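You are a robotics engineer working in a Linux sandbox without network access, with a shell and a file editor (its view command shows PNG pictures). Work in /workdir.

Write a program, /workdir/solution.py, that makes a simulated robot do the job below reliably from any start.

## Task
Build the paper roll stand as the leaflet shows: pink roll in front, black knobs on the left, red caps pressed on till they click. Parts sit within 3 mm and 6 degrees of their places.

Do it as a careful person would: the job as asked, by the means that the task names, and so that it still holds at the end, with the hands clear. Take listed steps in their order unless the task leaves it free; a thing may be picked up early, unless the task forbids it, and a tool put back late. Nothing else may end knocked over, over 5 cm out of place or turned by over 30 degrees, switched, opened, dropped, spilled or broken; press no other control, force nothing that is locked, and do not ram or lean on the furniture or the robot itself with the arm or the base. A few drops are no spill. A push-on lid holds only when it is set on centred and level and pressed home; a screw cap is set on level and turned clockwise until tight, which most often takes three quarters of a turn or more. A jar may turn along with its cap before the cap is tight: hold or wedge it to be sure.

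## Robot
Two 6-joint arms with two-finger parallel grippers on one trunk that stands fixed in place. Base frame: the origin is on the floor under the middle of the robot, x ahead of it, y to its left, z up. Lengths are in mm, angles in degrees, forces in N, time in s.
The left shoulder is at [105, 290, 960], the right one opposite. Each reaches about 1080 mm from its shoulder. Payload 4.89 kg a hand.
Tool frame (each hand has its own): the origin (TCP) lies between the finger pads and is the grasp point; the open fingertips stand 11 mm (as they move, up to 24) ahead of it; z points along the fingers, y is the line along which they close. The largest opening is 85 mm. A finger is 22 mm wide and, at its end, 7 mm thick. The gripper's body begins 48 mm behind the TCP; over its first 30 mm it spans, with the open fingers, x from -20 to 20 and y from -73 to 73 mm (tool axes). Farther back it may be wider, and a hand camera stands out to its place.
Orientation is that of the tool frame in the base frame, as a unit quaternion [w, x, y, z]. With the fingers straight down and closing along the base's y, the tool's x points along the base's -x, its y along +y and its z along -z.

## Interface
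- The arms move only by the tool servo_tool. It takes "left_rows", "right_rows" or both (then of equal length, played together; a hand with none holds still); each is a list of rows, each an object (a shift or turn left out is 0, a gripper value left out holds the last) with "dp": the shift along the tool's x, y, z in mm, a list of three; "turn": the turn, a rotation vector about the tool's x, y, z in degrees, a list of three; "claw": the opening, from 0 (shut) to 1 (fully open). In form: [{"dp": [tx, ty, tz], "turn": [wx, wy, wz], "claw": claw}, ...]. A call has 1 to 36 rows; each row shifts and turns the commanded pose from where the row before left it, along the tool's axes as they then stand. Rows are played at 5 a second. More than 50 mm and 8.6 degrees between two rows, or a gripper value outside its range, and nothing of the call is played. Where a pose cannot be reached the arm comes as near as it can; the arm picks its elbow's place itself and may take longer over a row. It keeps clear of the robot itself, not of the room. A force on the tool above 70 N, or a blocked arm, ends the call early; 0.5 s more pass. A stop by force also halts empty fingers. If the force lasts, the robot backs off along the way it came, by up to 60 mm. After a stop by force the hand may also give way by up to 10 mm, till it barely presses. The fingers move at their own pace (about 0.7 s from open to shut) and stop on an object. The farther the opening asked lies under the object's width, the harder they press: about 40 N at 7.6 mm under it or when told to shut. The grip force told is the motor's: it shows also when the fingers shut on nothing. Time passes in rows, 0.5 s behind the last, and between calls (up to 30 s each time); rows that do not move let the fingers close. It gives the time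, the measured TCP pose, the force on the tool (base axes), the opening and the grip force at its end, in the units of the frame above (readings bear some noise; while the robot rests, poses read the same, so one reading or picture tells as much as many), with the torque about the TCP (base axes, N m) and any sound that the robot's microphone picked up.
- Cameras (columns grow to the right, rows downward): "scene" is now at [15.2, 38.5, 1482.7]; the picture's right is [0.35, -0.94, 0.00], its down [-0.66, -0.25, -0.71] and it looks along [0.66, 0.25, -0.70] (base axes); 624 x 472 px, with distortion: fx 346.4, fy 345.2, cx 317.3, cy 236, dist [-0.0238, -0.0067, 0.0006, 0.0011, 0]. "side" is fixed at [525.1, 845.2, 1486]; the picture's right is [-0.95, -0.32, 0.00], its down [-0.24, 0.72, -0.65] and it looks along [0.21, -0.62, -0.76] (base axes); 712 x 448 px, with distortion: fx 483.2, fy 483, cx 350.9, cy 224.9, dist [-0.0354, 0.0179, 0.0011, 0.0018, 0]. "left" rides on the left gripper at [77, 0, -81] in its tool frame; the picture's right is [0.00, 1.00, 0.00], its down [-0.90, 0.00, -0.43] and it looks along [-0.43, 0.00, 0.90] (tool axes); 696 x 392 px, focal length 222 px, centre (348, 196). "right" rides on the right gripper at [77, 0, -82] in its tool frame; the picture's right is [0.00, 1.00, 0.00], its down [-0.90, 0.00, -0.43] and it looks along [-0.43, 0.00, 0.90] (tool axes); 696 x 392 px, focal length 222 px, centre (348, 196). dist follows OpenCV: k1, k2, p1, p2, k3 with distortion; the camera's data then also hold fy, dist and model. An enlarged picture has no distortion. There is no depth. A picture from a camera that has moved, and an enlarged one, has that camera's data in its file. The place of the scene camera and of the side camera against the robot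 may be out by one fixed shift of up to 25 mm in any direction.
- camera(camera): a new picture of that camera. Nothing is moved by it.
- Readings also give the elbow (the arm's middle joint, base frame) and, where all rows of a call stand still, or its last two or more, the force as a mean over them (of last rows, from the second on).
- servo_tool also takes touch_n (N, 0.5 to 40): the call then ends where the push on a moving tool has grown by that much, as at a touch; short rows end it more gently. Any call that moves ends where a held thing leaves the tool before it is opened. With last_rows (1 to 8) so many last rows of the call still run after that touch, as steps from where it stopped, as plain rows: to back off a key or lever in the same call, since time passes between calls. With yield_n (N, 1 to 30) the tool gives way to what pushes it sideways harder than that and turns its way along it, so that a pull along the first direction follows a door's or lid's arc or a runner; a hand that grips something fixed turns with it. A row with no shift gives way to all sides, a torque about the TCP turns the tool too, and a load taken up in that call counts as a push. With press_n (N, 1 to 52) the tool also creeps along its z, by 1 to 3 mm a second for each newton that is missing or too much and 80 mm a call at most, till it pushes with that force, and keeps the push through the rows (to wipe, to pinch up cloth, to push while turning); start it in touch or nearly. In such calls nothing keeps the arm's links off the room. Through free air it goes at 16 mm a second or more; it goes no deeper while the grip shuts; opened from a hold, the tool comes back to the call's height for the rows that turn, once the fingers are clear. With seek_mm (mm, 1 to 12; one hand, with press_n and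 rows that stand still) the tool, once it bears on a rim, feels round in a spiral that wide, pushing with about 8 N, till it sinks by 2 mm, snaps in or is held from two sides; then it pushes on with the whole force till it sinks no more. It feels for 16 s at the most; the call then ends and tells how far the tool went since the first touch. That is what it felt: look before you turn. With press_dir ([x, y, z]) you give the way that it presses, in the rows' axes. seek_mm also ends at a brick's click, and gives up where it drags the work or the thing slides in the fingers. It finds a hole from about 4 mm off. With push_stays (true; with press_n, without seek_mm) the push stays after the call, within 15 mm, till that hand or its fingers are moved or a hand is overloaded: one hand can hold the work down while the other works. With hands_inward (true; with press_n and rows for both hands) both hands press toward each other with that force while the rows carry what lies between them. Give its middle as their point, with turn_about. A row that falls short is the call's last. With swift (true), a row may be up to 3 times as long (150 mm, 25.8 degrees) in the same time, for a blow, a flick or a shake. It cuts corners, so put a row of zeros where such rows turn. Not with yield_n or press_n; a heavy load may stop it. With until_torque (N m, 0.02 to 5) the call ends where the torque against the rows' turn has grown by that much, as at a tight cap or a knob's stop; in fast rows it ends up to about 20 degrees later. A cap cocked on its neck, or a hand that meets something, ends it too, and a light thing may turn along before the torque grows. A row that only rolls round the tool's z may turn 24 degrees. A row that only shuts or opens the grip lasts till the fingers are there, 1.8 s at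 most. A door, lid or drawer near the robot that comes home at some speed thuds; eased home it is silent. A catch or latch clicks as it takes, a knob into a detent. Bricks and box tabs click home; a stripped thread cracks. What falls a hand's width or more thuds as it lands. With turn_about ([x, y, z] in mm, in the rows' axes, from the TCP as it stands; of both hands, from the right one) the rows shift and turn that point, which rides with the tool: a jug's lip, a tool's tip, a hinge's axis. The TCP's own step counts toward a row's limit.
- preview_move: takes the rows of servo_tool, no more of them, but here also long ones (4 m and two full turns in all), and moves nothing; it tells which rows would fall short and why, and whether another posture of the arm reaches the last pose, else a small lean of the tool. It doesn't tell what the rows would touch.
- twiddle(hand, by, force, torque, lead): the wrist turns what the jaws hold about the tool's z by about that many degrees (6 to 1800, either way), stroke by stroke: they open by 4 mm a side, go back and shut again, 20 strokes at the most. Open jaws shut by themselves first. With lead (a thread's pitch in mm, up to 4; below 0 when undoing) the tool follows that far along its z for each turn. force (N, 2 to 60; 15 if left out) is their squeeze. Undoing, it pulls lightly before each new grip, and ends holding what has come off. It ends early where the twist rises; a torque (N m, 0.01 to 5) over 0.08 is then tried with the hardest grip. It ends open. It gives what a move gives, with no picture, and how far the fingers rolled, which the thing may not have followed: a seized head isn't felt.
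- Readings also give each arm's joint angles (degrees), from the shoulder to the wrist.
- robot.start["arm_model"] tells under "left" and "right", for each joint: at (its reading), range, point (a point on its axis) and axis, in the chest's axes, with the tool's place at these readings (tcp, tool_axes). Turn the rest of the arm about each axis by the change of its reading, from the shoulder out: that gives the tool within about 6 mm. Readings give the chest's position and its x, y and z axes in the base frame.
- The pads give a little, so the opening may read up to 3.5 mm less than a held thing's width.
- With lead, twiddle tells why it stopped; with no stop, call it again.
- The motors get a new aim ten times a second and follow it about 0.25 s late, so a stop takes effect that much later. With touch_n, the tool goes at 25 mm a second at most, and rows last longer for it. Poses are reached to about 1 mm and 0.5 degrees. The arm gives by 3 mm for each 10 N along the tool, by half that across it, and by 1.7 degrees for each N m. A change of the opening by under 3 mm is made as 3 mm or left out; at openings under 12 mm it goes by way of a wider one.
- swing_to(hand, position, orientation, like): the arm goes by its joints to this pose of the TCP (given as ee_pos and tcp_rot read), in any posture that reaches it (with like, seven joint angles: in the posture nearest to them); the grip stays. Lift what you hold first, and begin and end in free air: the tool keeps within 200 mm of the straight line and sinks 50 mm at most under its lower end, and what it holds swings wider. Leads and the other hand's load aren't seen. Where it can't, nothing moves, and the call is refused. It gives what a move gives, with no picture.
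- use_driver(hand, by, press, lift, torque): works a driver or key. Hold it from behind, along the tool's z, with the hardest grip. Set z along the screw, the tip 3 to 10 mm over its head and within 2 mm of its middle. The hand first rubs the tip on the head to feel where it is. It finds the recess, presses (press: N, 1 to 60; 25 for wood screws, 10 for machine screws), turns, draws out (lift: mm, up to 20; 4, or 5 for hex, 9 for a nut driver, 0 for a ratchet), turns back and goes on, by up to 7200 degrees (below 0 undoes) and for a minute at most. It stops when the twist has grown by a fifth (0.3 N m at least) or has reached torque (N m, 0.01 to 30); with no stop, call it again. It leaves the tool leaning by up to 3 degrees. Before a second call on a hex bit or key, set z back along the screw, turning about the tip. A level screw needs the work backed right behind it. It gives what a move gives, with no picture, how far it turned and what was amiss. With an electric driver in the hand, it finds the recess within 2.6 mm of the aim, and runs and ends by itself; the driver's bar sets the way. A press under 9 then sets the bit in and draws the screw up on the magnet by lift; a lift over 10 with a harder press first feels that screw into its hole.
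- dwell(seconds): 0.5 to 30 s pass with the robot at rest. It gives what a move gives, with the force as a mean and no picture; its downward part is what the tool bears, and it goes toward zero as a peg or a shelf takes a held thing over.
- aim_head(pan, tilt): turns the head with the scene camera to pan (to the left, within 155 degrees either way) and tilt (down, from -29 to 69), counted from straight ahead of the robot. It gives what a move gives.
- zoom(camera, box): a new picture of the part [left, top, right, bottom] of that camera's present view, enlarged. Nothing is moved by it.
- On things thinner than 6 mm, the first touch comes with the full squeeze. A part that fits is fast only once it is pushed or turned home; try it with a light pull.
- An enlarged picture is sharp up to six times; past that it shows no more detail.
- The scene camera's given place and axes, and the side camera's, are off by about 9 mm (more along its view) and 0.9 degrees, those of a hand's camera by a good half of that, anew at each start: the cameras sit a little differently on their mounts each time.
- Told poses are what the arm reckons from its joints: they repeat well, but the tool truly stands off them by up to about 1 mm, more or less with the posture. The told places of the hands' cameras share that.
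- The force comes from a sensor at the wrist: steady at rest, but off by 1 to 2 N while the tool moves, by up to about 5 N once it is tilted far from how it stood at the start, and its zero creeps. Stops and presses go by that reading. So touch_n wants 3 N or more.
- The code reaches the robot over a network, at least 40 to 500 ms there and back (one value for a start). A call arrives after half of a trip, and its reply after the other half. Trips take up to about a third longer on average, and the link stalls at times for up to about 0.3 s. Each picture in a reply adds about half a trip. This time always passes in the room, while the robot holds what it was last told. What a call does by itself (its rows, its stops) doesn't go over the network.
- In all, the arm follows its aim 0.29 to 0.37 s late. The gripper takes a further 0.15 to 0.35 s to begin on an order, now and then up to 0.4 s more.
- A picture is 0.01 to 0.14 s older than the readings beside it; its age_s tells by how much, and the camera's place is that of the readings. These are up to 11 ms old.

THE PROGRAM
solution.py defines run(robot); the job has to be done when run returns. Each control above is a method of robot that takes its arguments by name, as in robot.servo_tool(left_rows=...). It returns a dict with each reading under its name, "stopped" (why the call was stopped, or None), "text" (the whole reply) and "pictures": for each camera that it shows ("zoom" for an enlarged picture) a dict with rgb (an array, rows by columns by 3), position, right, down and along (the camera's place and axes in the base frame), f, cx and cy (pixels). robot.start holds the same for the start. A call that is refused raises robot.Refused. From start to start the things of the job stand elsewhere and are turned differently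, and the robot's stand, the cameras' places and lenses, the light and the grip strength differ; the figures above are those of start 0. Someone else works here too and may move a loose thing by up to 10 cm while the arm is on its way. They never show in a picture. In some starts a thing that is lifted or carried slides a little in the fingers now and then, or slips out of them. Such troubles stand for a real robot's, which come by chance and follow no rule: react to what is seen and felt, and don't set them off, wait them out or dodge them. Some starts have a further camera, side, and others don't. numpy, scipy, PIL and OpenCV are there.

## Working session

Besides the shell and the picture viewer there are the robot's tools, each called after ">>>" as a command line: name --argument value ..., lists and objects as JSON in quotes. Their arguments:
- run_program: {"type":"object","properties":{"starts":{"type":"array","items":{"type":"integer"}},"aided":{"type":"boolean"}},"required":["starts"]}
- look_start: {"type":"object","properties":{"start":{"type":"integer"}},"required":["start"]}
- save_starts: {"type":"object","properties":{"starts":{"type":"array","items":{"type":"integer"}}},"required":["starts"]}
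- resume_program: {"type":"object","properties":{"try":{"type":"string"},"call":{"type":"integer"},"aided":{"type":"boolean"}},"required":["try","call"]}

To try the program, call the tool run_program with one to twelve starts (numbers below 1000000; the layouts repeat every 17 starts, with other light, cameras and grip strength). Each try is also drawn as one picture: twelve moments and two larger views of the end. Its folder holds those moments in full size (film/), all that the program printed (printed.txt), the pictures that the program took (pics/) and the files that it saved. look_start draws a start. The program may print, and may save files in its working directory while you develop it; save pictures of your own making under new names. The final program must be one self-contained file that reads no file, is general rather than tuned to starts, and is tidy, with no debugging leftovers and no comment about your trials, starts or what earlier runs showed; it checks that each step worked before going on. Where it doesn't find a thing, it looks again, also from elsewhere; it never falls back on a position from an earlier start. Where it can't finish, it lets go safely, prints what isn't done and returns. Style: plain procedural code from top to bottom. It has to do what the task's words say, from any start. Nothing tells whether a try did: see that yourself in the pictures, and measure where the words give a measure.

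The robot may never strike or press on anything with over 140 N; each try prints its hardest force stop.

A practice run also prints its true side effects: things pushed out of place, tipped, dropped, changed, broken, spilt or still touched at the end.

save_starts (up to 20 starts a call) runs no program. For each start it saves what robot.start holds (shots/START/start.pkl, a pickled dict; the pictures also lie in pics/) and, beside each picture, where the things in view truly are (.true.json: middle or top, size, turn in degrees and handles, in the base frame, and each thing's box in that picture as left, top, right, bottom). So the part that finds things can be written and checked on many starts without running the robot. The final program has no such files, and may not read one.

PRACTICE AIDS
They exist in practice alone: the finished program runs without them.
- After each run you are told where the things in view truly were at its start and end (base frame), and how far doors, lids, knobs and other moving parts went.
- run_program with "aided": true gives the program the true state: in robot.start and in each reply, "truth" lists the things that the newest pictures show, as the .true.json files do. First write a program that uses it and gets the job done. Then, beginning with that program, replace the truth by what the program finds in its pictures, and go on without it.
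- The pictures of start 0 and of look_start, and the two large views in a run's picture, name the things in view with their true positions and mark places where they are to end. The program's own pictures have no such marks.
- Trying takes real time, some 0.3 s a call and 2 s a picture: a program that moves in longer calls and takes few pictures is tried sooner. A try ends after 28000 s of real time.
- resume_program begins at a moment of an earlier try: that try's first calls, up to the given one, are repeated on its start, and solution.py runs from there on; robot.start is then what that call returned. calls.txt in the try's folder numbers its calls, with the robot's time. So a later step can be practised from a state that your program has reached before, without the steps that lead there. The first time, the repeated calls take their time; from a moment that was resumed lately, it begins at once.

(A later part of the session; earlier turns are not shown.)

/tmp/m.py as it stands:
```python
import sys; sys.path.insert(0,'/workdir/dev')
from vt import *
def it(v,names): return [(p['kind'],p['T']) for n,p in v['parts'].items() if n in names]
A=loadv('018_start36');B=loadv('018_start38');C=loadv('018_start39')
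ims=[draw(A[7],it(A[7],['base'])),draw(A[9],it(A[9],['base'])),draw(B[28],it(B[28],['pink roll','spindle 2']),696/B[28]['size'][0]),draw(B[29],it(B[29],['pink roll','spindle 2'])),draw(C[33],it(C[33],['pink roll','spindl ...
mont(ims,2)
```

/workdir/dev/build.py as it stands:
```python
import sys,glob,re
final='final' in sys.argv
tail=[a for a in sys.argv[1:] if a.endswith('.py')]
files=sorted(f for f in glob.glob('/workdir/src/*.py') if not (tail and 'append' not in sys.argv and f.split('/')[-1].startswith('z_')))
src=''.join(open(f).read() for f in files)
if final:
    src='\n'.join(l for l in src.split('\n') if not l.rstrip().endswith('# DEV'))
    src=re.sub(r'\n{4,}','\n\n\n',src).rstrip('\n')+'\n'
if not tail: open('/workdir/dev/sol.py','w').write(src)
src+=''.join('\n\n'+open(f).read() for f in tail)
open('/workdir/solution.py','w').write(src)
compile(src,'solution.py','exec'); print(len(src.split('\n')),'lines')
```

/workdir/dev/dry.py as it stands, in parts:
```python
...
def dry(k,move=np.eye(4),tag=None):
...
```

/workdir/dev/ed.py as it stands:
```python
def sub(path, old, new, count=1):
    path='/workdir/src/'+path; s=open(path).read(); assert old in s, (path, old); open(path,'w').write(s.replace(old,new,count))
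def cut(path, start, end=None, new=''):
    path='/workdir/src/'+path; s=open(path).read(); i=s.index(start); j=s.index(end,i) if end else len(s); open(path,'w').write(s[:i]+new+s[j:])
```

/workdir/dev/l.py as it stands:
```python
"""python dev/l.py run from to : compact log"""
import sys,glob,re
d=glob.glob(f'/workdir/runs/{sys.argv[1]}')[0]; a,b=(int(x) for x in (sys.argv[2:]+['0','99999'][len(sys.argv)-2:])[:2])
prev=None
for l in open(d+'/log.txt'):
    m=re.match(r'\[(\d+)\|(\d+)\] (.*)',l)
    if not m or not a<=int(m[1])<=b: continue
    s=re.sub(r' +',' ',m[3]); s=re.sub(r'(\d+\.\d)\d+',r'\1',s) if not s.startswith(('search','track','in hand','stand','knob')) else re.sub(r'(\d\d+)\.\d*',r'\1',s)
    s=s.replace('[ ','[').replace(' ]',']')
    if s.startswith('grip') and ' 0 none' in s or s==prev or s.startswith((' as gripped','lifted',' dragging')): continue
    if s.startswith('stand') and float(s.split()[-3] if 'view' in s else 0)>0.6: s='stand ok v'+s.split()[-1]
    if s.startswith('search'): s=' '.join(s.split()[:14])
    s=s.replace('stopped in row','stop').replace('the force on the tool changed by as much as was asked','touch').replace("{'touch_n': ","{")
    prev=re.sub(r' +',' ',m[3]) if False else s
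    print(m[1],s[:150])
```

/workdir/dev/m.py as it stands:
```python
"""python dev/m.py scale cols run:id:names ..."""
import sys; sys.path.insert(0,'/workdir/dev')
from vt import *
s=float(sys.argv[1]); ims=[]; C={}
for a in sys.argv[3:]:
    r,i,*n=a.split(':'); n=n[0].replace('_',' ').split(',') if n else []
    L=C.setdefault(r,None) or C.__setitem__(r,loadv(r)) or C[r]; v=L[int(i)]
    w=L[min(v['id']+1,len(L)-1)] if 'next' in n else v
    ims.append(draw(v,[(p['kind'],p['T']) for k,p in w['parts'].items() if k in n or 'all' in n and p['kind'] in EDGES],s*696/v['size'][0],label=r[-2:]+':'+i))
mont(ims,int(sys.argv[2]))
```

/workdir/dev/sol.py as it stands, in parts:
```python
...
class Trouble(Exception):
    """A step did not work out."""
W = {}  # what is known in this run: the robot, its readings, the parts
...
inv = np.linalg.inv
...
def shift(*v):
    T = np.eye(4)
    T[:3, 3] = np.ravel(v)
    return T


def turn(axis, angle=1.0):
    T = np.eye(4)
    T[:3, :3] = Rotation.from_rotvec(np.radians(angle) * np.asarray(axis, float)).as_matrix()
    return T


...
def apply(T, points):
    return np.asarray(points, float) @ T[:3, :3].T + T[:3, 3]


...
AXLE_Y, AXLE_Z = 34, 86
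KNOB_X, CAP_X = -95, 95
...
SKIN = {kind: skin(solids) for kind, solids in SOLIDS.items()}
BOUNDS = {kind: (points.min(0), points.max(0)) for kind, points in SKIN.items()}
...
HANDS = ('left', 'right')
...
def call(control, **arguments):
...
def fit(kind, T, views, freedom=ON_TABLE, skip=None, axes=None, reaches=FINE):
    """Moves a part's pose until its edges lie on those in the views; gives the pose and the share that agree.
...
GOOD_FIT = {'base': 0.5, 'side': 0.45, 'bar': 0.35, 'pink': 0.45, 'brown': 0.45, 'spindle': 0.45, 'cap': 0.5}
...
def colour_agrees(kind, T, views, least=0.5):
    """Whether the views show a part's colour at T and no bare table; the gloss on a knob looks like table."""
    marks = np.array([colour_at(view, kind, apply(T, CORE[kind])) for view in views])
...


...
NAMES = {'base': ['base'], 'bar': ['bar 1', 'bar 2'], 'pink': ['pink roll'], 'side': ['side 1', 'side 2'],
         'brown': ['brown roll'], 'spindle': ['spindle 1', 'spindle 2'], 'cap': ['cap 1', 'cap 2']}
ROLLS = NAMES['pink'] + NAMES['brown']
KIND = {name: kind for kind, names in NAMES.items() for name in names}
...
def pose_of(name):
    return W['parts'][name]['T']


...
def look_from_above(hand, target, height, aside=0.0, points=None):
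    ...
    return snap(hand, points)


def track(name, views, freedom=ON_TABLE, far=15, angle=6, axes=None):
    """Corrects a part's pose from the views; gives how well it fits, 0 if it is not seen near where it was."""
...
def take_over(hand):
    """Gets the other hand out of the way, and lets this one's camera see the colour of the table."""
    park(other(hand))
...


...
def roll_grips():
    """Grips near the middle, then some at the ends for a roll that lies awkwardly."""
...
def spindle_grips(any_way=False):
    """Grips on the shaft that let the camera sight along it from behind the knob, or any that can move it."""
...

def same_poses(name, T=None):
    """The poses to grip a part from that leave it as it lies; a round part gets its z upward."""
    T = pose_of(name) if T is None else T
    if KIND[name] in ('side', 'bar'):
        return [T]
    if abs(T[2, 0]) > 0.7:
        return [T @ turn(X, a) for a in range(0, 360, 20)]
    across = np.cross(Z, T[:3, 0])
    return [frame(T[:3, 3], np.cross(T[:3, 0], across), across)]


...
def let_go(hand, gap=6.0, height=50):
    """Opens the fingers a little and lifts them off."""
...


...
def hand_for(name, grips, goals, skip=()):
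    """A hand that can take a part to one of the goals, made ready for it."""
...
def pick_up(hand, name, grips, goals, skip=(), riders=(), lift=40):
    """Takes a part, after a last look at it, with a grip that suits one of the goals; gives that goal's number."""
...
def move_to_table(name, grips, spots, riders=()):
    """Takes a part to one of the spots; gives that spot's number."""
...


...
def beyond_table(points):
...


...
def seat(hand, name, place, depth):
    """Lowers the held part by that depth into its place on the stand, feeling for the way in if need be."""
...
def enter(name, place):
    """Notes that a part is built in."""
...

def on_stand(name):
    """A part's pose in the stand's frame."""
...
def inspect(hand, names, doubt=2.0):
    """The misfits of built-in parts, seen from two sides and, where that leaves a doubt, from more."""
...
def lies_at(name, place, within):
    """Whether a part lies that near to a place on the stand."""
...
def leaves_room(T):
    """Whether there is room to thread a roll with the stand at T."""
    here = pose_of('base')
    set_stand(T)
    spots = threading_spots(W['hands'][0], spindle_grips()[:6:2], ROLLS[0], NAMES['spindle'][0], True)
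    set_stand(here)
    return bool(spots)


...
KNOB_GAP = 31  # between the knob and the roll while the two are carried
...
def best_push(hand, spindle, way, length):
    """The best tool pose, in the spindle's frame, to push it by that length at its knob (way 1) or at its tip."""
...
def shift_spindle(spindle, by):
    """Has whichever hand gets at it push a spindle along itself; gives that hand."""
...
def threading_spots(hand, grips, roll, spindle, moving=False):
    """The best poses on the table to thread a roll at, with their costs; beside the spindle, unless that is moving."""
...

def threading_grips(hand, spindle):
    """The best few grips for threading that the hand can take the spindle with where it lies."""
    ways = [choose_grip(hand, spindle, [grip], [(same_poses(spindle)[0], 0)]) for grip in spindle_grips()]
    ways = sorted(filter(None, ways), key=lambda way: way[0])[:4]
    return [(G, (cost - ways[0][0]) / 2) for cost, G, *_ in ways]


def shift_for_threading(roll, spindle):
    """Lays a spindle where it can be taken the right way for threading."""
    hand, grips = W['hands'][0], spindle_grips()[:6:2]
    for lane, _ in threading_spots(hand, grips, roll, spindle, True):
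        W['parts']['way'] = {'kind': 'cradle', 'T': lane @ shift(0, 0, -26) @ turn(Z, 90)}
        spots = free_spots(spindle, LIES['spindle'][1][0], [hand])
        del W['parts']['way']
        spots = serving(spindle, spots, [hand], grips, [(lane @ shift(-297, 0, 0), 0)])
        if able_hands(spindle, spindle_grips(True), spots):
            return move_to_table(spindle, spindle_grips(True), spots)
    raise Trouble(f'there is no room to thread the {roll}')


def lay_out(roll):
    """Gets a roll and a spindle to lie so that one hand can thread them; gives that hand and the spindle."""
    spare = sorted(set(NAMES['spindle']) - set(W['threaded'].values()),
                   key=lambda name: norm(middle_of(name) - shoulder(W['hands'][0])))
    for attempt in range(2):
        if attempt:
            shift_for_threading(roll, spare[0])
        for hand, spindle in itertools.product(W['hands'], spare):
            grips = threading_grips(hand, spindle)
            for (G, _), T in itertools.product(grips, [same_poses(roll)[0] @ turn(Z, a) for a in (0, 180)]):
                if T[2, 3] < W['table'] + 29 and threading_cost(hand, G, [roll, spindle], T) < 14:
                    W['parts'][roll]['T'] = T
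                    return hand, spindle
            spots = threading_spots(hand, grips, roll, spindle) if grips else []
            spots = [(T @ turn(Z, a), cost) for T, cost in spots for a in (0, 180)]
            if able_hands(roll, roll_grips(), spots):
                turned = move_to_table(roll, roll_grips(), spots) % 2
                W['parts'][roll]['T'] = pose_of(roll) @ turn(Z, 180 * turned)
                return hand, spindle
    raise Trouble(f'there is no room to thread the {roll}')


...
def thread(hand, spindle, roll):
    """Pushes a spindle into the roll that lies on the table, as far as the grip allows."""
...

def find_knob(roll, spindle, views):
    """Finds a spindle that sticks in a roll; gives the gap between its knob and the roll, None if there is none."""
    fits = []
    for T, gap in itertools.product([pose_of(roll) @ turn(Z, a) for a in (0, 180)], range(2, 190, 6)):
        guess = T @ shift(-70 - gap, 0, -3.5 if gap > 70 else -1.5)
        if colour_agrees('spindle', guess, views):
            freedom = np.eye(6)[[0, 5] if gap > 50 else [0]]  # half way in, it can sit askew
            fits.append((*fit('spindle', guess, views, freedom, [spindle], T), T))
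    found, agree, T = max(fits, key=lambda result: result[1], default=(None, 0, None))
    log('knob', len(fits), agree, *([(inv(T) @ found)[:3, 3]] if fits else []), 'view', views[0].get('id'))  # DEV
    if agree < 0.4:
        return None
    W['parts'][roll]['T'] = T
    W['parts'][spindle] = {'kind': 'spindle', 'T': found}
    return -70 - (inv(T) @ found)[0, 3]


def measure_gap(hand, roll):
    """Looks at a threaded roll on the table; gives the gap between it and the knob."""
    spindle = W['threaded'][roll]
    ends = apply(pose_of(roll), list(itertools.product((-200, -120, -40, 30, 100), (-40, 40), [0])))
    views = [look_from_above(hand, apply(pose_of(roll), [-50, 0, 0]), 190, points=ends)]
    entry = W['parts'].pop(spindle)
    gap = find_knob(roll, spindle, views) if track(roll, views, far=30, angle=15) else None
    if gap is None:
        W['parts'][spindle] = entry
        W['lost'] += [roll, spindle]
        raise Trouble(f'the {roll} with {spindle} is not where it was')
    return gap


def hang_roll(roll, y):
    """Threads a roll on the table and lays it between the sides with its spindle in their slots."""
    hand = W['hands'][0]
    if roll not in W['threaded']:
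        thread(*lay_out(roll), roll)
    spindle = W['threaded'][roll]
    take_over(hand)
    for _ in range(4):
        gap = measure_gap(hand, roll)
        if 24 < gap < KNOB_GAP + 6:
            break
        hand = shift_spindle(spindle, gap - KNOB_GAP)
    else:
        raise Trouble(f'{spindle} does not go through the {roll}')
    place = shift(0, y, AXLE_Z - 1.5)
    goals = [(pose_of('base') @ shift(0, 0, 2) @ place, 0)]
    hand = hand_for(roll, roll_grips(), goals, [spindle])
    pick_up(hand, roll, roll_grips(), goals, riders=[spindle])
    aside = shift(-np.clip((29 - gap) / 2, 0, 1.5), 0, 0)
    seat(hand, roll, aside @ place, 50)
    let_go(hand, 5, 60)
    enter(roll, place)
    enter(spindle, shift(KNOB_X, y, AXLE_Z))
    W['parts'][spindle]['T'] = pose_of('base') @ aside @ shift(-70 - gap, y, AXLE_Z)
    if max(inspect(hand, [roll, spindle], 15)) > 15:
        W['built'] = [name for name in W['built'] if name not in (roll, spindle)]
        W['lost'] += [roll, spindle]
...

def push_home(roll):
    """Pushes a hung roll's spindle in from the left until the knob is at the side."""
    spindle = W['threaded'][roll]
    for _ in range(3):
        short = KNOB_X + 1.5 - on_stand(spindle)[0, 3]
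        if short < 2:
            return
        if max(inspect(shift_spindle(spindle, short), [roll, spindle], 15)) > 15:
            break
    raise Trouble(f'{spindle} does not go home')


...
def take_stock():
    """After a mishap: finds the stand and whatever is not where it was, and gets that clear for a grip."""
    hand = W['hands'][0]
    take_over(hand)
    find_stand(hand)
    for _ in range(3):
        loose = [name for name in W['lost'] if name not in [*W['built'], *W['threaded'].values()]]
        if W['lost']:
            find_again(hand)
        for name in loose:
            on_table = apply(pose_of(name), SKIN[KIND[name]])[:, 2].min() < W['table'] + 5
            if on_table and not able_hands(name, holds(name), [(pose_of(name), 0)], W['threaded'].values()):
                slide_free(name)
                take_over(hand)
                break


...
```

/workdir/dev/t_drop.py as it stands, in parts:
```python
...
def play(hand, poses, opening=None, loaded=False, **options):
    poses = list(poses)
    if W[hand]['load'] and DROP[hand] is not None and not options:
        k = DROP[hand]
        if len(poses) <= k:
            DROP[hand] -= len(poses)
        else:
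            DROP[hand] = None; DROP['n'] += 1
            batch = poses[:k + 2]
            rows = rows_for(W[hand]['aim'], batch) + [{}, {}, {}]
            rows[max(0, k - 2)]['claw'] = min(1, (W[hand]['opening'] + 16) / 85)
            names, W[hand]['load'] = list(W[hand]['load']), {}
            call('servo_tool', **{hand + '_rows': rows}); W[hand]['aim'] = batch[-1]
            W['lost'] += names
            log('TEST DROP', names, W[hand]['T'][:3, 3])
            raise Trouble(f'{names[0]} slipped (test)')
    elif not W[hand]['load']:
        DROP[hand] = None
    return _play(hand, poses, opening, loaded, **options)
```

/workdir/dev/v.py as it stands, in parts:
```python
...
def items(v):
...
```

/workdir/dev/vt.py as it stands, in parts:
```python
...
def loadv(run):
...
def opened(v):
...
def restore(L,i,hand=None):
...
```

```bash
cd /workdir; export OMP_NUM_THREADS=1; timeout 560 python dev/dry.py 0 3 9 11 2 6; ls runs | tail -30
```

```text
0 left built 10 drags 0 t 537 cpu 33 ok
3 left built 10 drags 0 t 539 cpu 47 ok
9 right built 10 drags 1 t 553 cpu 60 ok
11 right built 10 drags 3 t 630 cpu 54 ok
2 left built 10 drags 4 t 705 cpu 58 ok
6 left built 10 drags 0 t 527 cpu 44 ok
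024_start13
024_start16
024_start8
025_start12
025_start13
025_start2
026_start100
026_start101
026_start102
026_start103
026_start104
026_start105
026_start106
026_start107
026_start108
026_start109
026_start110
026_start111
027_start112
027_start113
027_start114
027_start115
027_start116
027_start117
027_start118
027_start119
027_start120
027_start121
027_start128
027_start130
```

```bash
cd /workdir; cat dev/vt.py | head -70; python dev/l.py 027_start112 | tail -40; grep -n "knob" runs/027_start119/log.txt runs/027_start113/log.txt | head -20
```

```text
import pickle,sys,glob,numpy as np,cv2
sys.path.insert(0,'/workdir/dev')
import sol
from sol import *
def loadv(run):
    L=[]
    d=run if '/' in run else glob.glob(f'/workdir/runs/{run}*')[0]
    with open(d+'/views.pkl','rb') as f:
        while True:
            try: v=pickle.load(f)
            except EOFError: break
            L.append(v)
    return L
def opened(v):
    if 'rgb' not in v:
        v['rgb']=cv2.imdecode(v['png'],1); v['image']=cv2.GaussianBlur(v['rgb'].astype(np.float32),(0,0),0.8)
    return v
def draw(v,items=(),s=1.0,gamma=0.8,label=None):
    v=opened(v)
    im=cv2.resize((255*(v['rgb']/255)**gamma).astype(np.uint8),None,fx=s,fy=s,interpolation=cv2.INTER_CUBIC if s>1 else cv2.INTER_AREA)
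    for it in items:
        kind,T=it[:2]; col=it[2] if len(it)>2 else (0,255,0)
        P,D=outline(kind,T,v)
        for u in project(v,P)[0]: cv2.circle(im,tuple(np.round(((u+.5)*s-.5)*8).astype(int)),5,col,-1,cv2.LINE_AA,3)
    cv2.putText(im,str(v.get('id','') if label is None else label),(4,16),0,.55,(255,0,0),2)
    return im
def mont(ims,cols,path='/workdir/pics/a.png'):
    h=max(i.shape[0] for i in ims);w=max(i.shape[1] for i in ims)
    out=np.zeros((h*((len(ims)+cols-1)//cols),w*cols,3),np.uint8)
    for k,i in enumerate(ims): out[k//cols*h:k//cols*h+i.shape[0],k%cols*w:k%cols*w+i.shape[1]]=i
    cv2.imwrite(path,out[:,:,::-1])
def truthT(t,table=740):
    c=np.array(t['centre']);n=t['name'];y=t['yaw']
    foot=shift(c[0],c[1],table)
    if n=='roll stand base': return 'base',foot@turn(Z,y)
    if n=='slotted side': return 'side',foot@turn(Z,y)
    if n=='notched bar': return 'bar',foot@turn(Z,y)
    if n.endswith('paper roll'): return n.split()[0],shift(c)@turn(Z,y+90)
    if n=='spindle cap': return 'cap',foot@turn(Y,-90)
    if n=='spindle':
        return 'spindle',shift(c)@turn(Z,wrap(y,180)-90)@shift(-91,0,0)
    if n=='spindle rest': return 'rest',foot@turn(Z,y+90)
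    if n=='roll cradle': return 'cradle',foot@turn(Z,y+90)
    return None,None
def restore(L,i,hand=None):
    v=opened(L[i]); W.clear(); W.update(parts={n:dict(p) for n,p in v['parts'].items()},table=v['table'],built=[],lost=[]); DEV['log']=sys.stdout
    for h in HANDS:
        vs=[opened(u) for u in L[:12] if u['hand']==h and u['f']<230]
        W[h]={'white':table_white(vs[:3]) if vs else None,'load':{}}
    return v
855 stand ok v85
855 grip spindle 1 112 none
855 grip spindle 1 272 none
855 grip spindle 1 112 none
855 grip spindle 1 234 none
855 grip spindle 1 112 none
855 grip spindle 1 480 none
855 TROUBLE there is no room to thread the brown roll
875 stand ok v86
875 grip spindle 1 112 none
875 grip spindle 1 272 none
875 grip spindle 1 112 none
875 grip spindle 1 234 none
875 grip spindle 1 112 none
875 grip spindle 1 480 none
875 TROUBLE there is no room to thread the brown roll
895 stand ok v87
895 grip spindle 1 112 none
895 grip spindle 1 272 none
895 grip spindle 1 112 none
895 grip spindle 1 234 none
895 grip spindle 1 112 none
895 grip spindle 1 480 none
895 TROUBLE there is no room to thread the brown roll
915 stand ok v88
915 grip spindle 1 112 none
915 grip spindle 1 272 none
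915 grip spindle 1 112 none
915 grip spindle 1 254 none
915 grip spindle 1 112 none
915 grip spindle 1 478 none
915 TROUBLE there is no room to thread the brown roll
934 stand ok v89
934 grip spindle 1 112 none
934 grip spindle 1 272 none
934 grip spindle 1 112 none
934 grip spindle 1 254 none
934 grip spindle 1 112 none
934 grip spindle 1 478 none
934 TROUBLE there is no room to thread the brown roll
runs/027_start119/log.txt:157:[309|145] knob 1 0.0 [-138.     0.    -1.5] view 35
runs/027_start119/log.txt:158:[309|145] knob 0 0 view 35
runs/027_start119/log.txt:160:[322|149] knob 1 0.0 [-138.     0.    -1.5] view 35
runs/027_start119/log.txt:161:[322|149] knob 0 0 view 35
runs/027_start119/log.txt:163:[348|153] knob 1 0.28 [-134.92    1.45   -1.5 ] view 35
runs/027_start119/log.txt:164:[348|153] knob 0 0 view 35
runs/027_start119/log.txt:171:[390|163] knob 0 0 view 43
runs/027_start119/log.txt:172:[390|163] knob 2 0.3 [-72.71  -0.    -1.5 ] view 43
runs/027_start119/log.txt:174:[406|167] knob 0 0 view 43
runs/027_start119/log.txt:175:[406|167] knob 2 0.28 [-72.36   0.    -1.5 ] view 43
runs/027_start119/log.txt:177:[439|171] knob 0 0 view 43
runs/027_start119/log.txt:178:[439|171] knob 2 0.22 [-72.55   0.    -1.5 ] view 43
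runs/027_start119/log.txt:185:[486|181] knob 2 0.0 [-138.     0.    -1.5] view 51
runs/027_start119/log.txt:186:[486|181] knob 2 0.25 [-71.86  -0.    -1.5 ] view 51
runs/027_start119/log.txt:188:[499|185] knob 2 0.0 [-138.     0.    -1.5] view 51
runs/027_start119/log.txt:189:[499|185] knob 2 0.27 [-71.95  -0.    -1.5 ] view 51
runs/027_start119/log.txt:191:[527|189] knob 2 0.4 [-147.65    0.94   -3.5 ] view 51
runs/027_start119/log.txt:192:[527|189] knob 2 0.25 [-70.65   0.    -1.5 ] view 51
runs/027_start119/log.txt:199:[572|199] knob 0 0 view 59
runs/027_start119/log.txt:200:[572|199] knob 2 0.35 [-71.93   0.    -1.5 ] view 59
```

```bash
cd /workdir; grep -n "knob\|DROP\|search" runs/027_start112/log.txt | cut -c1-170 | tail -32; echo; grep -n "knob\|DROP\|search\|TROUBLE" runs/027_start113/log.txt | cut -c1-170 | tail -22; grep -h "knob" runs/026*/log.txt | awk '{print $4}' | sort -n | head -12 | tr '\n' ' '
```

```text
172:[407|187] search spindle 1 [786.88 197.21 797.23] up [0.25 0.02 0.97] [0.37 0.36 0.35 0.34 0.34 0.34 0.34 0.33 0.33 0.33]
173:[428|191] knob 7 0.36 [-99.08   0.    -1.5 ] view 43
174:[428|191] knob 5 0.21 [-251.82   -1.38   -3.5 ] view 43
175:[428|191] search spindle 1 [855.74 374.55 752.5 ] up [-0.02  0.    1.  ] [0.3  0.3  0.29 0.29 0.29 0.27 0.27 0.27 0.26 0.26]
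176:[457|195] knob 13 0.25 [-99.56  -0.    -1.5 ] view 43
177:[457|195] knob 5 0.17 [-84.93  -0.    -1.5 ] view 43
178:[457|195] search spindle 1 [ 787.48 -312.08  752.5 ] up [-0.02  0.    1.  ] [0.35 0.35 0.34 0.34 0.33 0.33 0.31 0.31 0.31 0.3 ]
180:[492|198] knob 3 0.26 [-98.49  -0.    -1.5 ] view 49
183:[500|205] search pink roll [847.72 237.87 823.78] up [-0.    0.01  1.  ] [0.88 0.88 0.87 0.87 0.87 0.87 0.87 0.87 0.52 0.48]
184:[500|205] knob 6 0.34 [-100.2   -0.    -1.5] view 51
185:[500|205] knob 0 0 view 51
186:[500|205] search spindle 1 [813.17 372.99 752.68] up [-0.02  0.    1.  ] [0.3  0.3  0.29 0.28 0.28 0.27 0.27 0.27 0.26 0.26]
187:[524|209] knob 8 0.38 [-98.87  -0.    -1.5 ] view 51
188:[524|209] knob 0 0 view 51
189:[524|209] search spindle 1 [807.25 349.5  752.68] up [-0.02 -0.    1.  ] [0.36 0.36 0.35 0.31 0.31 0.31 0.31 0.29 0.28 0.28]
190:[547|213] knob 12 0.27 [-99.63  -0.    -1.5 ] view 51
191:[547|213] knob 0 0 view 51
192:[547|213] search spindle 1 [807.66 351.76 752.68] up [-0.02 -0.    1.  ] [0.48 0.48 0.44 0.43 0.43 0.42 0.35 0.32 0.29 0.28]
194:[580|216] knob 2 0.29 [-98.31   0.    -1.5 ] view 57
197:[588|223] search pink roll [847.69 237.95 823.58] up [-0.01  0.    1.  ] [0.89 0.89 0.89 0.89 0.89 0.89 0.89 0.89 0.52 0.44]
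198:[588|223] knob 6 0.37 [-100.1   -0.    -1.5] view 59
199:[588|223] knob 0 0 view 59
200:[588|223] search spindle 1 [813.64 348.35 843.99] up [-0.43  0.05  0.9 ] [0.29 0.28 0.27 0.27 0.26 0.26 0.26 0.26 0.26 0.25]
201:[614|227] knob 9 0.36 [-100.19   -0.     -1.5 ] view 59
202:[614|227] knob 3 0.18 [-85.24  -0.    -1.5 ] view 59
203:[614|227] search spindle 1 [860.34 374.89 752.64] up [-0.02  0.    1.  ] [0.28 0.27 0.27 0.27 0.25 0.25 0.25 0.25 0.25 0.25]
204:[639|231] knob 14 0.28 [-100.12   -0.     -1.5 ] view 59
205:[639|231] knob 3 0.18 [-85.33  -0.    -1.5 ] view 59
206:[639|231] search spindle 1 [1003.85 -301.7   761.64] up [0. 0. 1.] [0.59 0.57 0.56 0.56 0.54 0.53 0.53 0.53 0.53 0.41]
238:[767|283] search pink roll [ 889.2  -119.76  764.62] up [0. 0. 1.] [0.84 0.83 0.83 0.83 0.83 0.83 0.47 0.47 0.44 0.44]
239:[767|283] knob 18 0.62 [-101.87    0.     -1.5 ] view 76
241:[774|286] knob 5 0.75 [-102.96    0.     -1.5 ] view 78

346:[985|410] search brown roll [ 747.84 -553.18  770.78] up [0. 0. 1.] [0.1]
347:[985|410] search spindle 1 [ 405.19 -639.28  842.5 ] up [ 0.2  -0.02  0.98] [0.3  0.29 0.29 0.29 0.28 0.28 0.28 0.28 0.27 0.27]
348:[985|410] search cap 2 [ 427.31 -672.87  739.3 ] up [1. 0. 0.] [0.8  0.5  0.41 0.33 0.31 0.29 0.27 0.2  0.19 0.17]
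349:[1005|418] search brown roll [ 682.71 -505.89  861.76] up [-0.13 -0.02  0.99] [0.39 0.32 0.32 0.31 0.28 0.27 0.25 0.25 0.21 0.21]
350:[1005|418] search spindle 1 [ 351.22 -910.83  823.36] up [-0.34  0.01  0.94] [0.33 0.33 0.32 0.32 0.32 0.32 0.32 0.32 0.32 0.31]
351:[1051|426] search brown roll [ 247.17 -967.42  764.01] up [0. 0. 1.] [0.32 0.32 0.31 0.29 0.29 0.29 0.28 0.28 0.28 0.28]
352:[1051|426] search spindle 1 [ 384.56 -898.37  761.3 ] up [0. 0. 1.] [0.33 0.33 0.33 0.33 0.32 0.32 0.32 0.3  0.3  0.29]
354:[1085|429] TROUBLE the brown roll with spindle 1 is not where it was
360:[1108|440] search brown roll [ 727.99 -551.34  765.33] up [0. 0. 1.] [0.26]
361:[1108|440] search spindle 1 [ 392.27 -778.93  752.28] up [-0.02 -0.    1.  ] [0.33 0.33 0.31 0.31 0.31 0.3  0.3  0.29 0.29 0.29]
362:[1128|448] search brown roll [ 682.61 -506.54  862.4 ] up [0.13 0.02 0.99] [0.34 0.32 0.31 0.28 0.28 0.24 0.23 0.21 0.21 0.21]
363:[1128|448] search spindle 1 [ 368.7  -887.45  752.28] up [-0.02 -0.    1.  ] [0.37 0.36 0.34 0.33 0.32 0.32 0.32 0.32 0.32 0.32]
364:[1174|456] search brown roll [ 254.75 -972.04  769.17] up [0. 0. 1.] [0.34 0.32 0.32 0.3  0.28 0.28 0.28 0.28 0.28 0.26]
365:[1174|456] search spindle 1 [ 476.13 -989.77  752.28] up [-0.02  0.    1.  ] [0.35 0.35 0.35 0.33 0.33 0.32 0.32 0.32 0.31 0.31]
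367:[1209|459] TROUBLE the brown roll with spindle 1 is not where it was
373:[1232|470] search brown roll [ 707.87 -544.81  768.11] up [0. 0. 1.] [0.18 0.17 0.12]
374:[1232|470] search spindle 1 [ 450.56 -833.65  761.33] up [0. 0. 1.] [0.29 0.27 0.27 0.26 0.26 0.25 0.25 0.24 0.23 0.23]
375:[1252|478] search brown roll [ 694.   -526.7   855.08] up [-0.38  0.01  0.93] [0.32 0.3  0.29 0.27 0.24 0.24 0.23 0.21 0.21 0.2 ]
376:[1252|478] search spindle 1 [ 351.13 -905.51  829.67] up [-0.28 -0.02  0.96] [0.37 0.36 0.36 0.35 0.35 0.33 0.33 0.33 0.32 0.32]
377:[1298|486] search brown roll [ 253.88 -971.04  760.84] up [0. 0. 1.] [0.32 0.3  0.29 0.29 0.29 0.28 0.28 0.27 0.26 0.26]
378:[1298|486] search spindle 1 [ 373.11 -893.76  752.33] up [-0.02  0.    1.  ] [0.35 0.33 0.33 0.33 0.33 0.32 0.32 0.32 0.32 0.31]
380:[1332|489] TROUBLE the brown roll with spindle 1 is not where it was
0.54 0.58 0.58 0.63 0.64 0.64 0.65 0.66 0.67 0.68 0.68 0.68 
```

```bash
cd /workdir; export OMP_NUM_THREADS=1; cat > dev/k.py <<'E'
import sys; sys.path.insert(0,'/workdir/dev')
from vt import *
L=loadv('027_start112')
for a,b in ((43,45),(51,53),(51,57),(59,61)):
    v=restore(L,b+1); vs=[opened(u) for u in L[a:b]]
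    W['parts'].pop('spindle 1',None)
    roll='pink roll'
    print(a,b,pose_of(roll)[:3,3],pose_of(roll)[2,:3])
    for fr,z in (([0],-1.5),([0,2],0),([0,1,2],0),([0,2,4,5],0)):
        fits=[]
        for T,gap in itertools.product([same_poses(roll)[0]@turn(Z,x) for x in (0,180)],range(2,190,6)):
            g=T@shift(-70-gap,0,z)
            if colour_agrees('spindle',g,vs): fits.append((*fit('spindle',g,vs,np.eye(6)[fr],['spindle 1'],T),T))
        f,ag,T=max(fits,key=lambda r:r[1]); print('  ',fr,round(ag,2),(inv(T)@f)[:3,3])
E
python dev/k.py; python dev/m.py 1 2 027_start112:51 027_start112:52 027_start113:70 027_start113:71
```

```text
43 45 [847.53 237.91 823.73] [-0.    0.02  1.  ]
   [0] 0.41 [-99.92   0.    -1.5 ]
   [0, 2] 0.73 [-99.78   0.     2.07]
   [0, 1, 2] 0.73 [-99.74  -0.27   2.34]
   [0, 2, 4, 5] 0.73 [-99.91   0.2    1.71]
51 53 [847.72 237.87 823.78] [-0.    0.01  1.  ]
   [0] 0.34 [-100.2   -0.    -1.5]
   [0, 2] 0.58 [-100.44    0.      1.72]
   [0, 1, 2] 0.64 [-99.84  -0.57   2.5 ]
   [0, 2, 4, 5] 0.66 [-100.09   -0.57    2.36]
51 57 [847.42 237.77 823.78] [-0.    0.01  1.  ]
   [0] 0.23 [-100.33    0.     -1.5 ]
   [0, 2] 0.64 [-100.08    0.      2.35]
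   [0, 1, 2] 0.63 [-100.12   -0.08    2.4 ]
   [0, 2, 4, 5] 0.64 [-100.21   -0.19    2.43]
59 61 [847.69 237.95 823.58] [-0.01  0.    1.  ]
   [0] 0.37 [-100.1   -0.    -1.5]
   [0, 2] 0.63 [-100.06   -0.      2.16]
   [0, 1, 2] 0.71 [-99.81  -0.49   2.56]
   [0, 2, 4, 5] 0.65 [-100.08   -0.52    2.63]
```

View /workdir/pics/a.png

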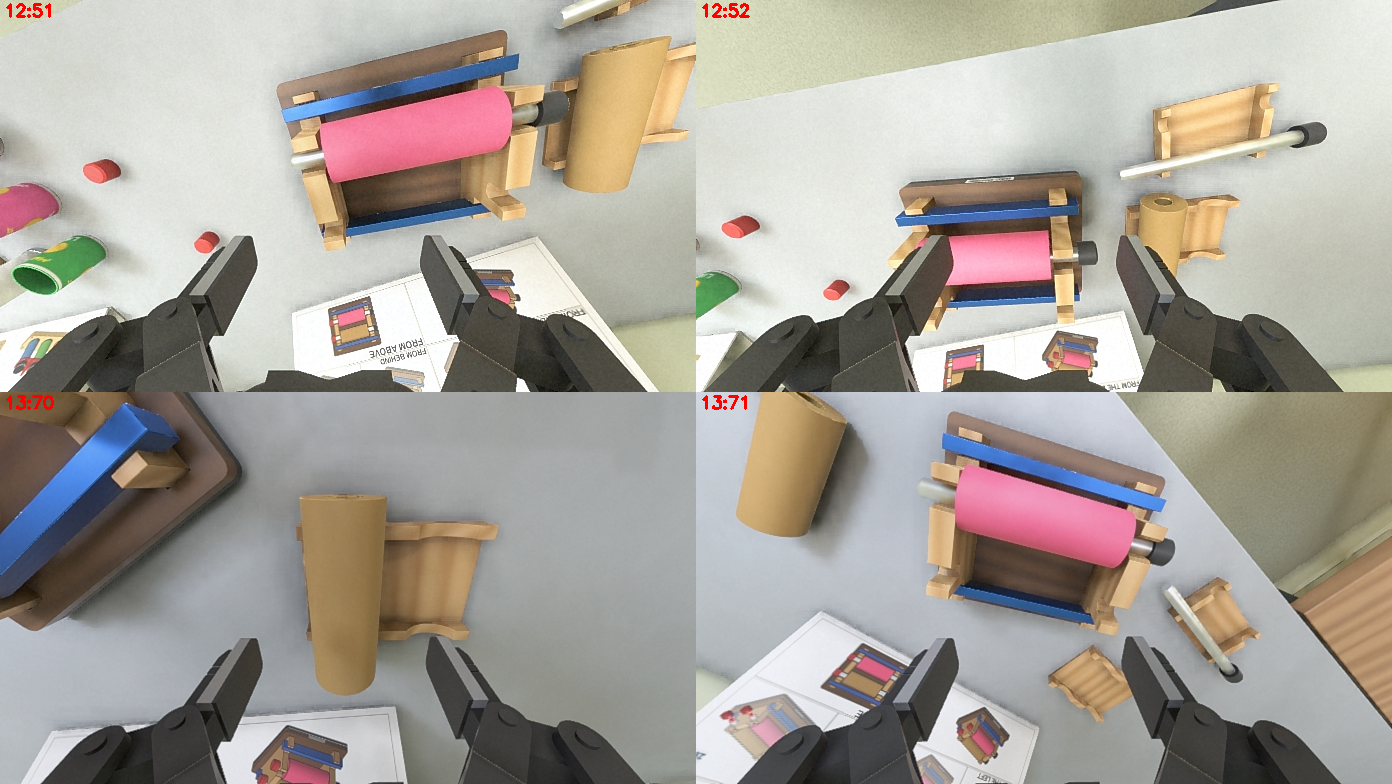

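```bash
cd /workdir; export OMP_NUM_THREADS=1; cat > /tmp/e.py <<'E'
import sys; sys.path.insert(0,'/workdir/dev')
from ed import *
cut('h_rolls.py','def find_knob(','    found, agree, T = max(fits','''def on_table(roll):
    return pose_of(roll)[2, 3] < W['table'] + 29


def find_knob(roll, spindle, views):
    """Finds a spindle that sticks in a roll; gives the gap between its knob and the roll, None if there is none."""
    fits = []
    for T, gap in itertools.product([same_poses(roll)[0] @ turn(Z, a) for a in (0, 180)], range(2, 190, 6)):
        guess = T @ shift(-70 - gap, 0, (-3.5 if gap > 70 else -1.5) * on_table(roll))
        if colour_agrees('spindle', guess, views):
            freedom = [0] + [5] * (gap > 50) + [2] * (not on_table(roll))  # it can sit askew or bear the roll
            fits.append((*fit('spindle', guess, views, np.eye(6)[freedom], [spindle], T), T))
''')
sub('h_rolls.py',"    if agree < 0.4:\n        return None","    if agree < GOOD_FIT['spindle']:\n        return None")
sub('h_rolls.py',"if T[2, 3] < W['table'] + 29 and threading_cost","if on_table(roll) and threading_cost")
cut('h_rolls.py','def measure_gap(','def push_home(','''def measure_gap(hand, roll):
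    """Looks at a threaded roll; gives the gap between it and the knob."""
    spindle = W['threaded'][roll]
    ends = apply(pose_of(roll), list(itertools.product((-200, -120, -40, 30, 100), (-40, 40), [0])))
    views = [look_from_above(hand, apply(pose_of(roll), [-50, 0, 0]), 190, points=ends)]
    entry = W['parts'].pop(spindle)
    gap = find_knob(roll, spindle, views) if track(roll, views, far=30, angle=15) else None
    if gap is None:
        W['parts'][spindle] = entry
        W['lost'] += [roll, spindle]
        raise Trouble(f'the {roll} with {spindle} is not where it was')
    return gap


def set_gap(roll):
    """Pushes the spindle through a roll until both its ends reach over the sides; gives the gap at the knob."""
    spindle, hand = W['threaded'][roll], W['hands'][0]
    take_over(hand)
    for _ in range(5):
        by = measure_gap(hand, roll) - KNOB_GAP
        if -7 < by < 6:
            return KNOB_GAP + by
        if on_table(roll) and any(best_push(h, spindle, np.sign(by), abs(by)) is not None for h in HANDS):
            hand = shift_spindle(spindle, by)
        else:
            hand = W['hands'][0]
            move_to_table(roll, roll_grips(), lanes_for(roll, spindle), [spindle])
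            take_over(hand)
    raise Trouble(f'{spindle} does not go through the {roll}')


def hang_roll(roll, y):
    """Threads a roll on the table and lays it between the sides with its spindle in their slots."""
    hand, place = W['hands'][0], shift(0, y, AXLE_Z - 1.5)
    if roll not in W['threaded']:
        thread(*lay_out(roll), roll)
    spindle = W['threaded'][roll]
    if not lies_at(roll, place, 7):
        aside = shift(-np.clip((29 - set_gap(roll)) / 2, 0, 1.5), 0, 0)
        goals = [(pose_of('base') @ shift(0, 0, 2) @ place, 0)]
        hand = hand_for(roll, roll_grips(), goals, [spindle])
        pick_up(hand, roll, roll_grips(), goals, riders=[spindle])
        seat(hand, roll, aside @ place, 50)
        let_go(hand, 5, 60)
    knob = on_stand(spindle)[0, 3]
    enter(roll, place)
    enter(spindle, shift(KNOB_X, y, AXLE_Z))
    W['parts'][spindle]['T'] = pose_of('base') @ shift(knob, y, AXLE_Z)
    if max(inspect(hand, [roll, spindle], 15)) > 15:
        W['built'] = [name for name in W['built'] if name not in (roll, spindle)]
        W['lost'] += [roll, spindle]
        raise Trouble(f'the {roll} does not hang in its place')


''')
sub('h_rolls.py','''def threading_grips(''','''def lanes_for(roll, spindle):
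    """The best poses to thread a roll at, wherever its spindle lies now."""
    return threading_spots(W['hands'][0], spindle_grips()[:6:2], roll, spindle, True)


def threading_grips(''')
sub('h_rolls.py',"for lane, _ in threading_spots(hand, grips, roll, spindle, True):","for lane, _ in lanes_for(roll, spindle):")
sub('g_stand.py',"threading_spots(W['hands'][0], spindle_grips()[:6:2], ROLLS[0], NAMES['spindle'][0], True)","lanes_for(ROLLS[0], NAMES['spindle'][0])")
sub('z_main.py',"""            on_table = apply(pose_of(name), SKIN[KIND[name]])[:, 2].min() < W['table'] + 5
            if on_table and not able""","""            if on_table(name) and not able""")
sub('h_rolls.py','''def on_table(roll):
    return pose_of(roll)[2, 3] < W['table'] + 29


''','')
sub('f_handling.py','def same_poses(','''def on_table(name):
    """Whether a part lies on the table with all its length."""
    points = apply(pose_of(name), SKIN[KIND[name]])
    return points[:, 2].min() < W['table'] + 4 and (name not in ROLLS or pose_of(name)[2, 3] < W['table'] + 29)


def same_poses(''')
E
python /tmp/e.py; python dev/build.py
cat > dev/risk.py <<'E'
import sys; sys.path.insert(0,'/workdir/dev')
import dry, sol
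from sol import *
def one(k):
    rec={}
    _p=sol.__dict__.setdefault('_orig_play',sol.play)
    def play(hand,poses,*a,**o):
        for n,Hd in list(W[hand]['load'].items())[:1]:
            for T in poses:
                m=apply(T@Hd,np.mean(BOUNDS[KIND[n]],0)); rec.setdefault(KIND[n],[]).append((beyond_table(m[None]),m[2]-740))
        return _p(hand,poses,*a,**o)
    sol.play=play
    r=dry.dry(k)
    return r+' | '+' '.join(f"{n}:{len(v)}/{(np.array(v)[:,0]>15).sum()}/{np.array(v)[:,0].max():.0f}/h{np.array(v)[:,1].max():.0f}" for n,v in rec.items())
if __name__=='__main__':
    from multiprocessing import Pool
    with Pool(2) as p:
        for l in p.imap(one,[int(a) for a in sys.argv[1:]] or range(17)): print(l,flush=True)
E
timeout 570 python dev/risk.py
```

```text
2422 lines
0 left built 10 drags 0 t 537 cpu 30 ok | side:51/0/0/h118 bar:52/0/0/h141 pink:90/0/0/h186 spindle:143/10/29/h156 brown:104/0/0/h156 cap:62/0/0/h86
1 left built 10 drags 0 t 532 cpu 27 ok | side:52/0/0/h118 bar:52/0/0/h141 pink:87/0/0/h186 spindle:127/0/0/h116 brown:84/0/0/h186 cap:71/0/0/h122
2 left built 10 drags 4 t 705 cpu 51 ok | bar:189/0/8/h141 side:67/0/0/h148 pink:85/0/0/h186 spindle:114/0/9/h156 brown:84/0/0/h186 cap:63/0/0/h86
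3 left built 10 drags 0 t 539 cpu 42 ok | side:52/0/0/h117 bar:85/0/0/h141 pink:88/0/0/h186 spindle:118/0/0/h62 brown:85/0/0/h186 cap:64/0/0/h86
4 left built 10 drags 0 t 539 cpu 39 ok | side:50/0/0/h118 bar:141/0/0/h141 pink:84/0/0/h186 spindle:103/0/0/h62 brown:83/0/0/h186 cap:63/0/0/h86
5 left built 10 drags 0 t 527 cpu 32 ok | side:53/0/0/h118 bar:55/0/0/h141 pink:80/0/0/h186 spindle:100/0/0/h62 brown:82/0/0/h186 cap:63/0/0/h86
6 left built 10 drags 0 t 527 cpu 38 ok | side:47/0/0/h92 bar:57/0/0/h141 pink:89/0/0/h186 spindle:121/0/0/h86 brown:85/0/0/h186 cap:64/0/0/h86
7 left built 10 drags 1 t 560 cpu 35 ok | side:52/0/0/h118 bar:76/0/0/h141 pink:89/0/0/h186 spindle:114/0/0/h86 brown:85/0/0/h186 cap:73/0/0/h122
8 left built 10 drags 0 t 538 cpu 30 ok | side:51/0/0/h118 bar:54/0/0/h141 pink:88/0/0/h186 spindle:114/0/0/h62 brown:85/0/0/h186 cap:67/0/0/h86
9 right built 10 drags 1 t 553 cpu 52 ok | side:49/0/0/h118 bar:62/0/0/h141 pink:82/0/0/h156 spindle:120/23/73/h156 brown:65/0/0/h156 cap:62/0/0/h86
10 left built 10 drags 1 t 567 cpu 36 ok | side:53/0/0/h118 bar:84/0/0/h141 pink:89/0/0/h186 spindle:120/0/0/h86 brown:87/0/0/h186 cap:66/0/0/h86
11 right built 10 drags 3 t 630 cpu 47 ok | side:70/0/0/h118 bar:95/0/0/h141 pink:86/0/0/h186 spindle:140/0/0/h156 brown:82/0/0/h186 cap:63/0/0/h86
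12 left built 10 drags 2 t 631 cpu 42 ok | side:75/0/0/h177 bar:75/0/0/h141 pink:88/0/0/h186 spindle:138/33/40/h156 brown:85/0/0/h186 cap:71/0/0/h97
13 left built 10 drags 0 t 535 cpu 31 ok | side:52/0/0/h117 bar:56/0/0/h141 pink:88/0/0/h186 spindle:124/0/0/h86 brown:86/0/0/h186 cap:67/0/0/h86
14 left built 10 drags 0 t 533 cpu 33 ok | side:50/0/0/h118 bar:140/0/0/h141 pink:83/0/0/h186 spindle:102/0/1/h62 brown:82/0/0/h186 cap:66/0/0/h86
15 left built 10 drags 0 t 524 cpu 26 ok | side:50/0/0/h118 bar:52/0/0/h141 pink:86/0/0/h186 spindle:117/21/33/h86 brown:83/0/0/h186 cap:64/0/0/h86
16 right built 10 drags 1 t 564 cpu 56 ok | side:51/0/0/h118 bar:55/0/0/h141 pink:95/0/0/h156 spindle:148/0/0/h156 brown:88/0/0/h154 cap:64/0/0/h86
```

```bash
cd /workdir; cat > /tmp/e.py <<'E'
import sys; sys.path.insert(0,'/workdir/dev')
from ed import *
sub('h_rolls.py',"    hand, place = W['hands'][0], shift(0, y, AXLE_Z - 1.5)\n","    hand, place, axle = W['hands'][0], shift(0, y, AXLE_Z - 1.5), shift(KNOB_X, y, AXLE_Z)\n")
sub('h_rolls.py',"    if not lies_at(roll, place, 7):","    if not (lies_at(roll, place, 7) and lies_at(spindle, axle, 14)):")
sub('h_rolls.py',"    enter(spindle, shift(KNOB_X, y, AXLE_Z))\n    W['parts'][spindle]['T'] = pose_of('base') @ shift(knob","    enter(spindle, axle)\n    W['parts'][spindle]['T'] = pose_of('base') @ shift(knob")
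E
python /tmp/e.py
python - <<'E'
s=open('/workdir/dev/t_drop.py').read()
s=s.replace("""            names, W[hand]['load'] = list(W[hand]['load']), {}
            call('servo_tool', **{hand + '_rows': rows}); W[hand]['aim'] = batch[-1]
""","""            names = list(W[hand]['load'])
            call('servo_tool', **{hand + '_rows': rows}); W[hand]['aim'] = batch[-1]
            W[hand]['load'] = {}
""")
open('/workdir/dev/t_drop.py','w').write(s)
E
python dev/build.py; grep -n "lies_at(roll" src/h_rolls.py
```

```text
2422 lines
224:    if not (lies_at(roll, place, 7) and lies_at(spindle, axle, 14)):
```

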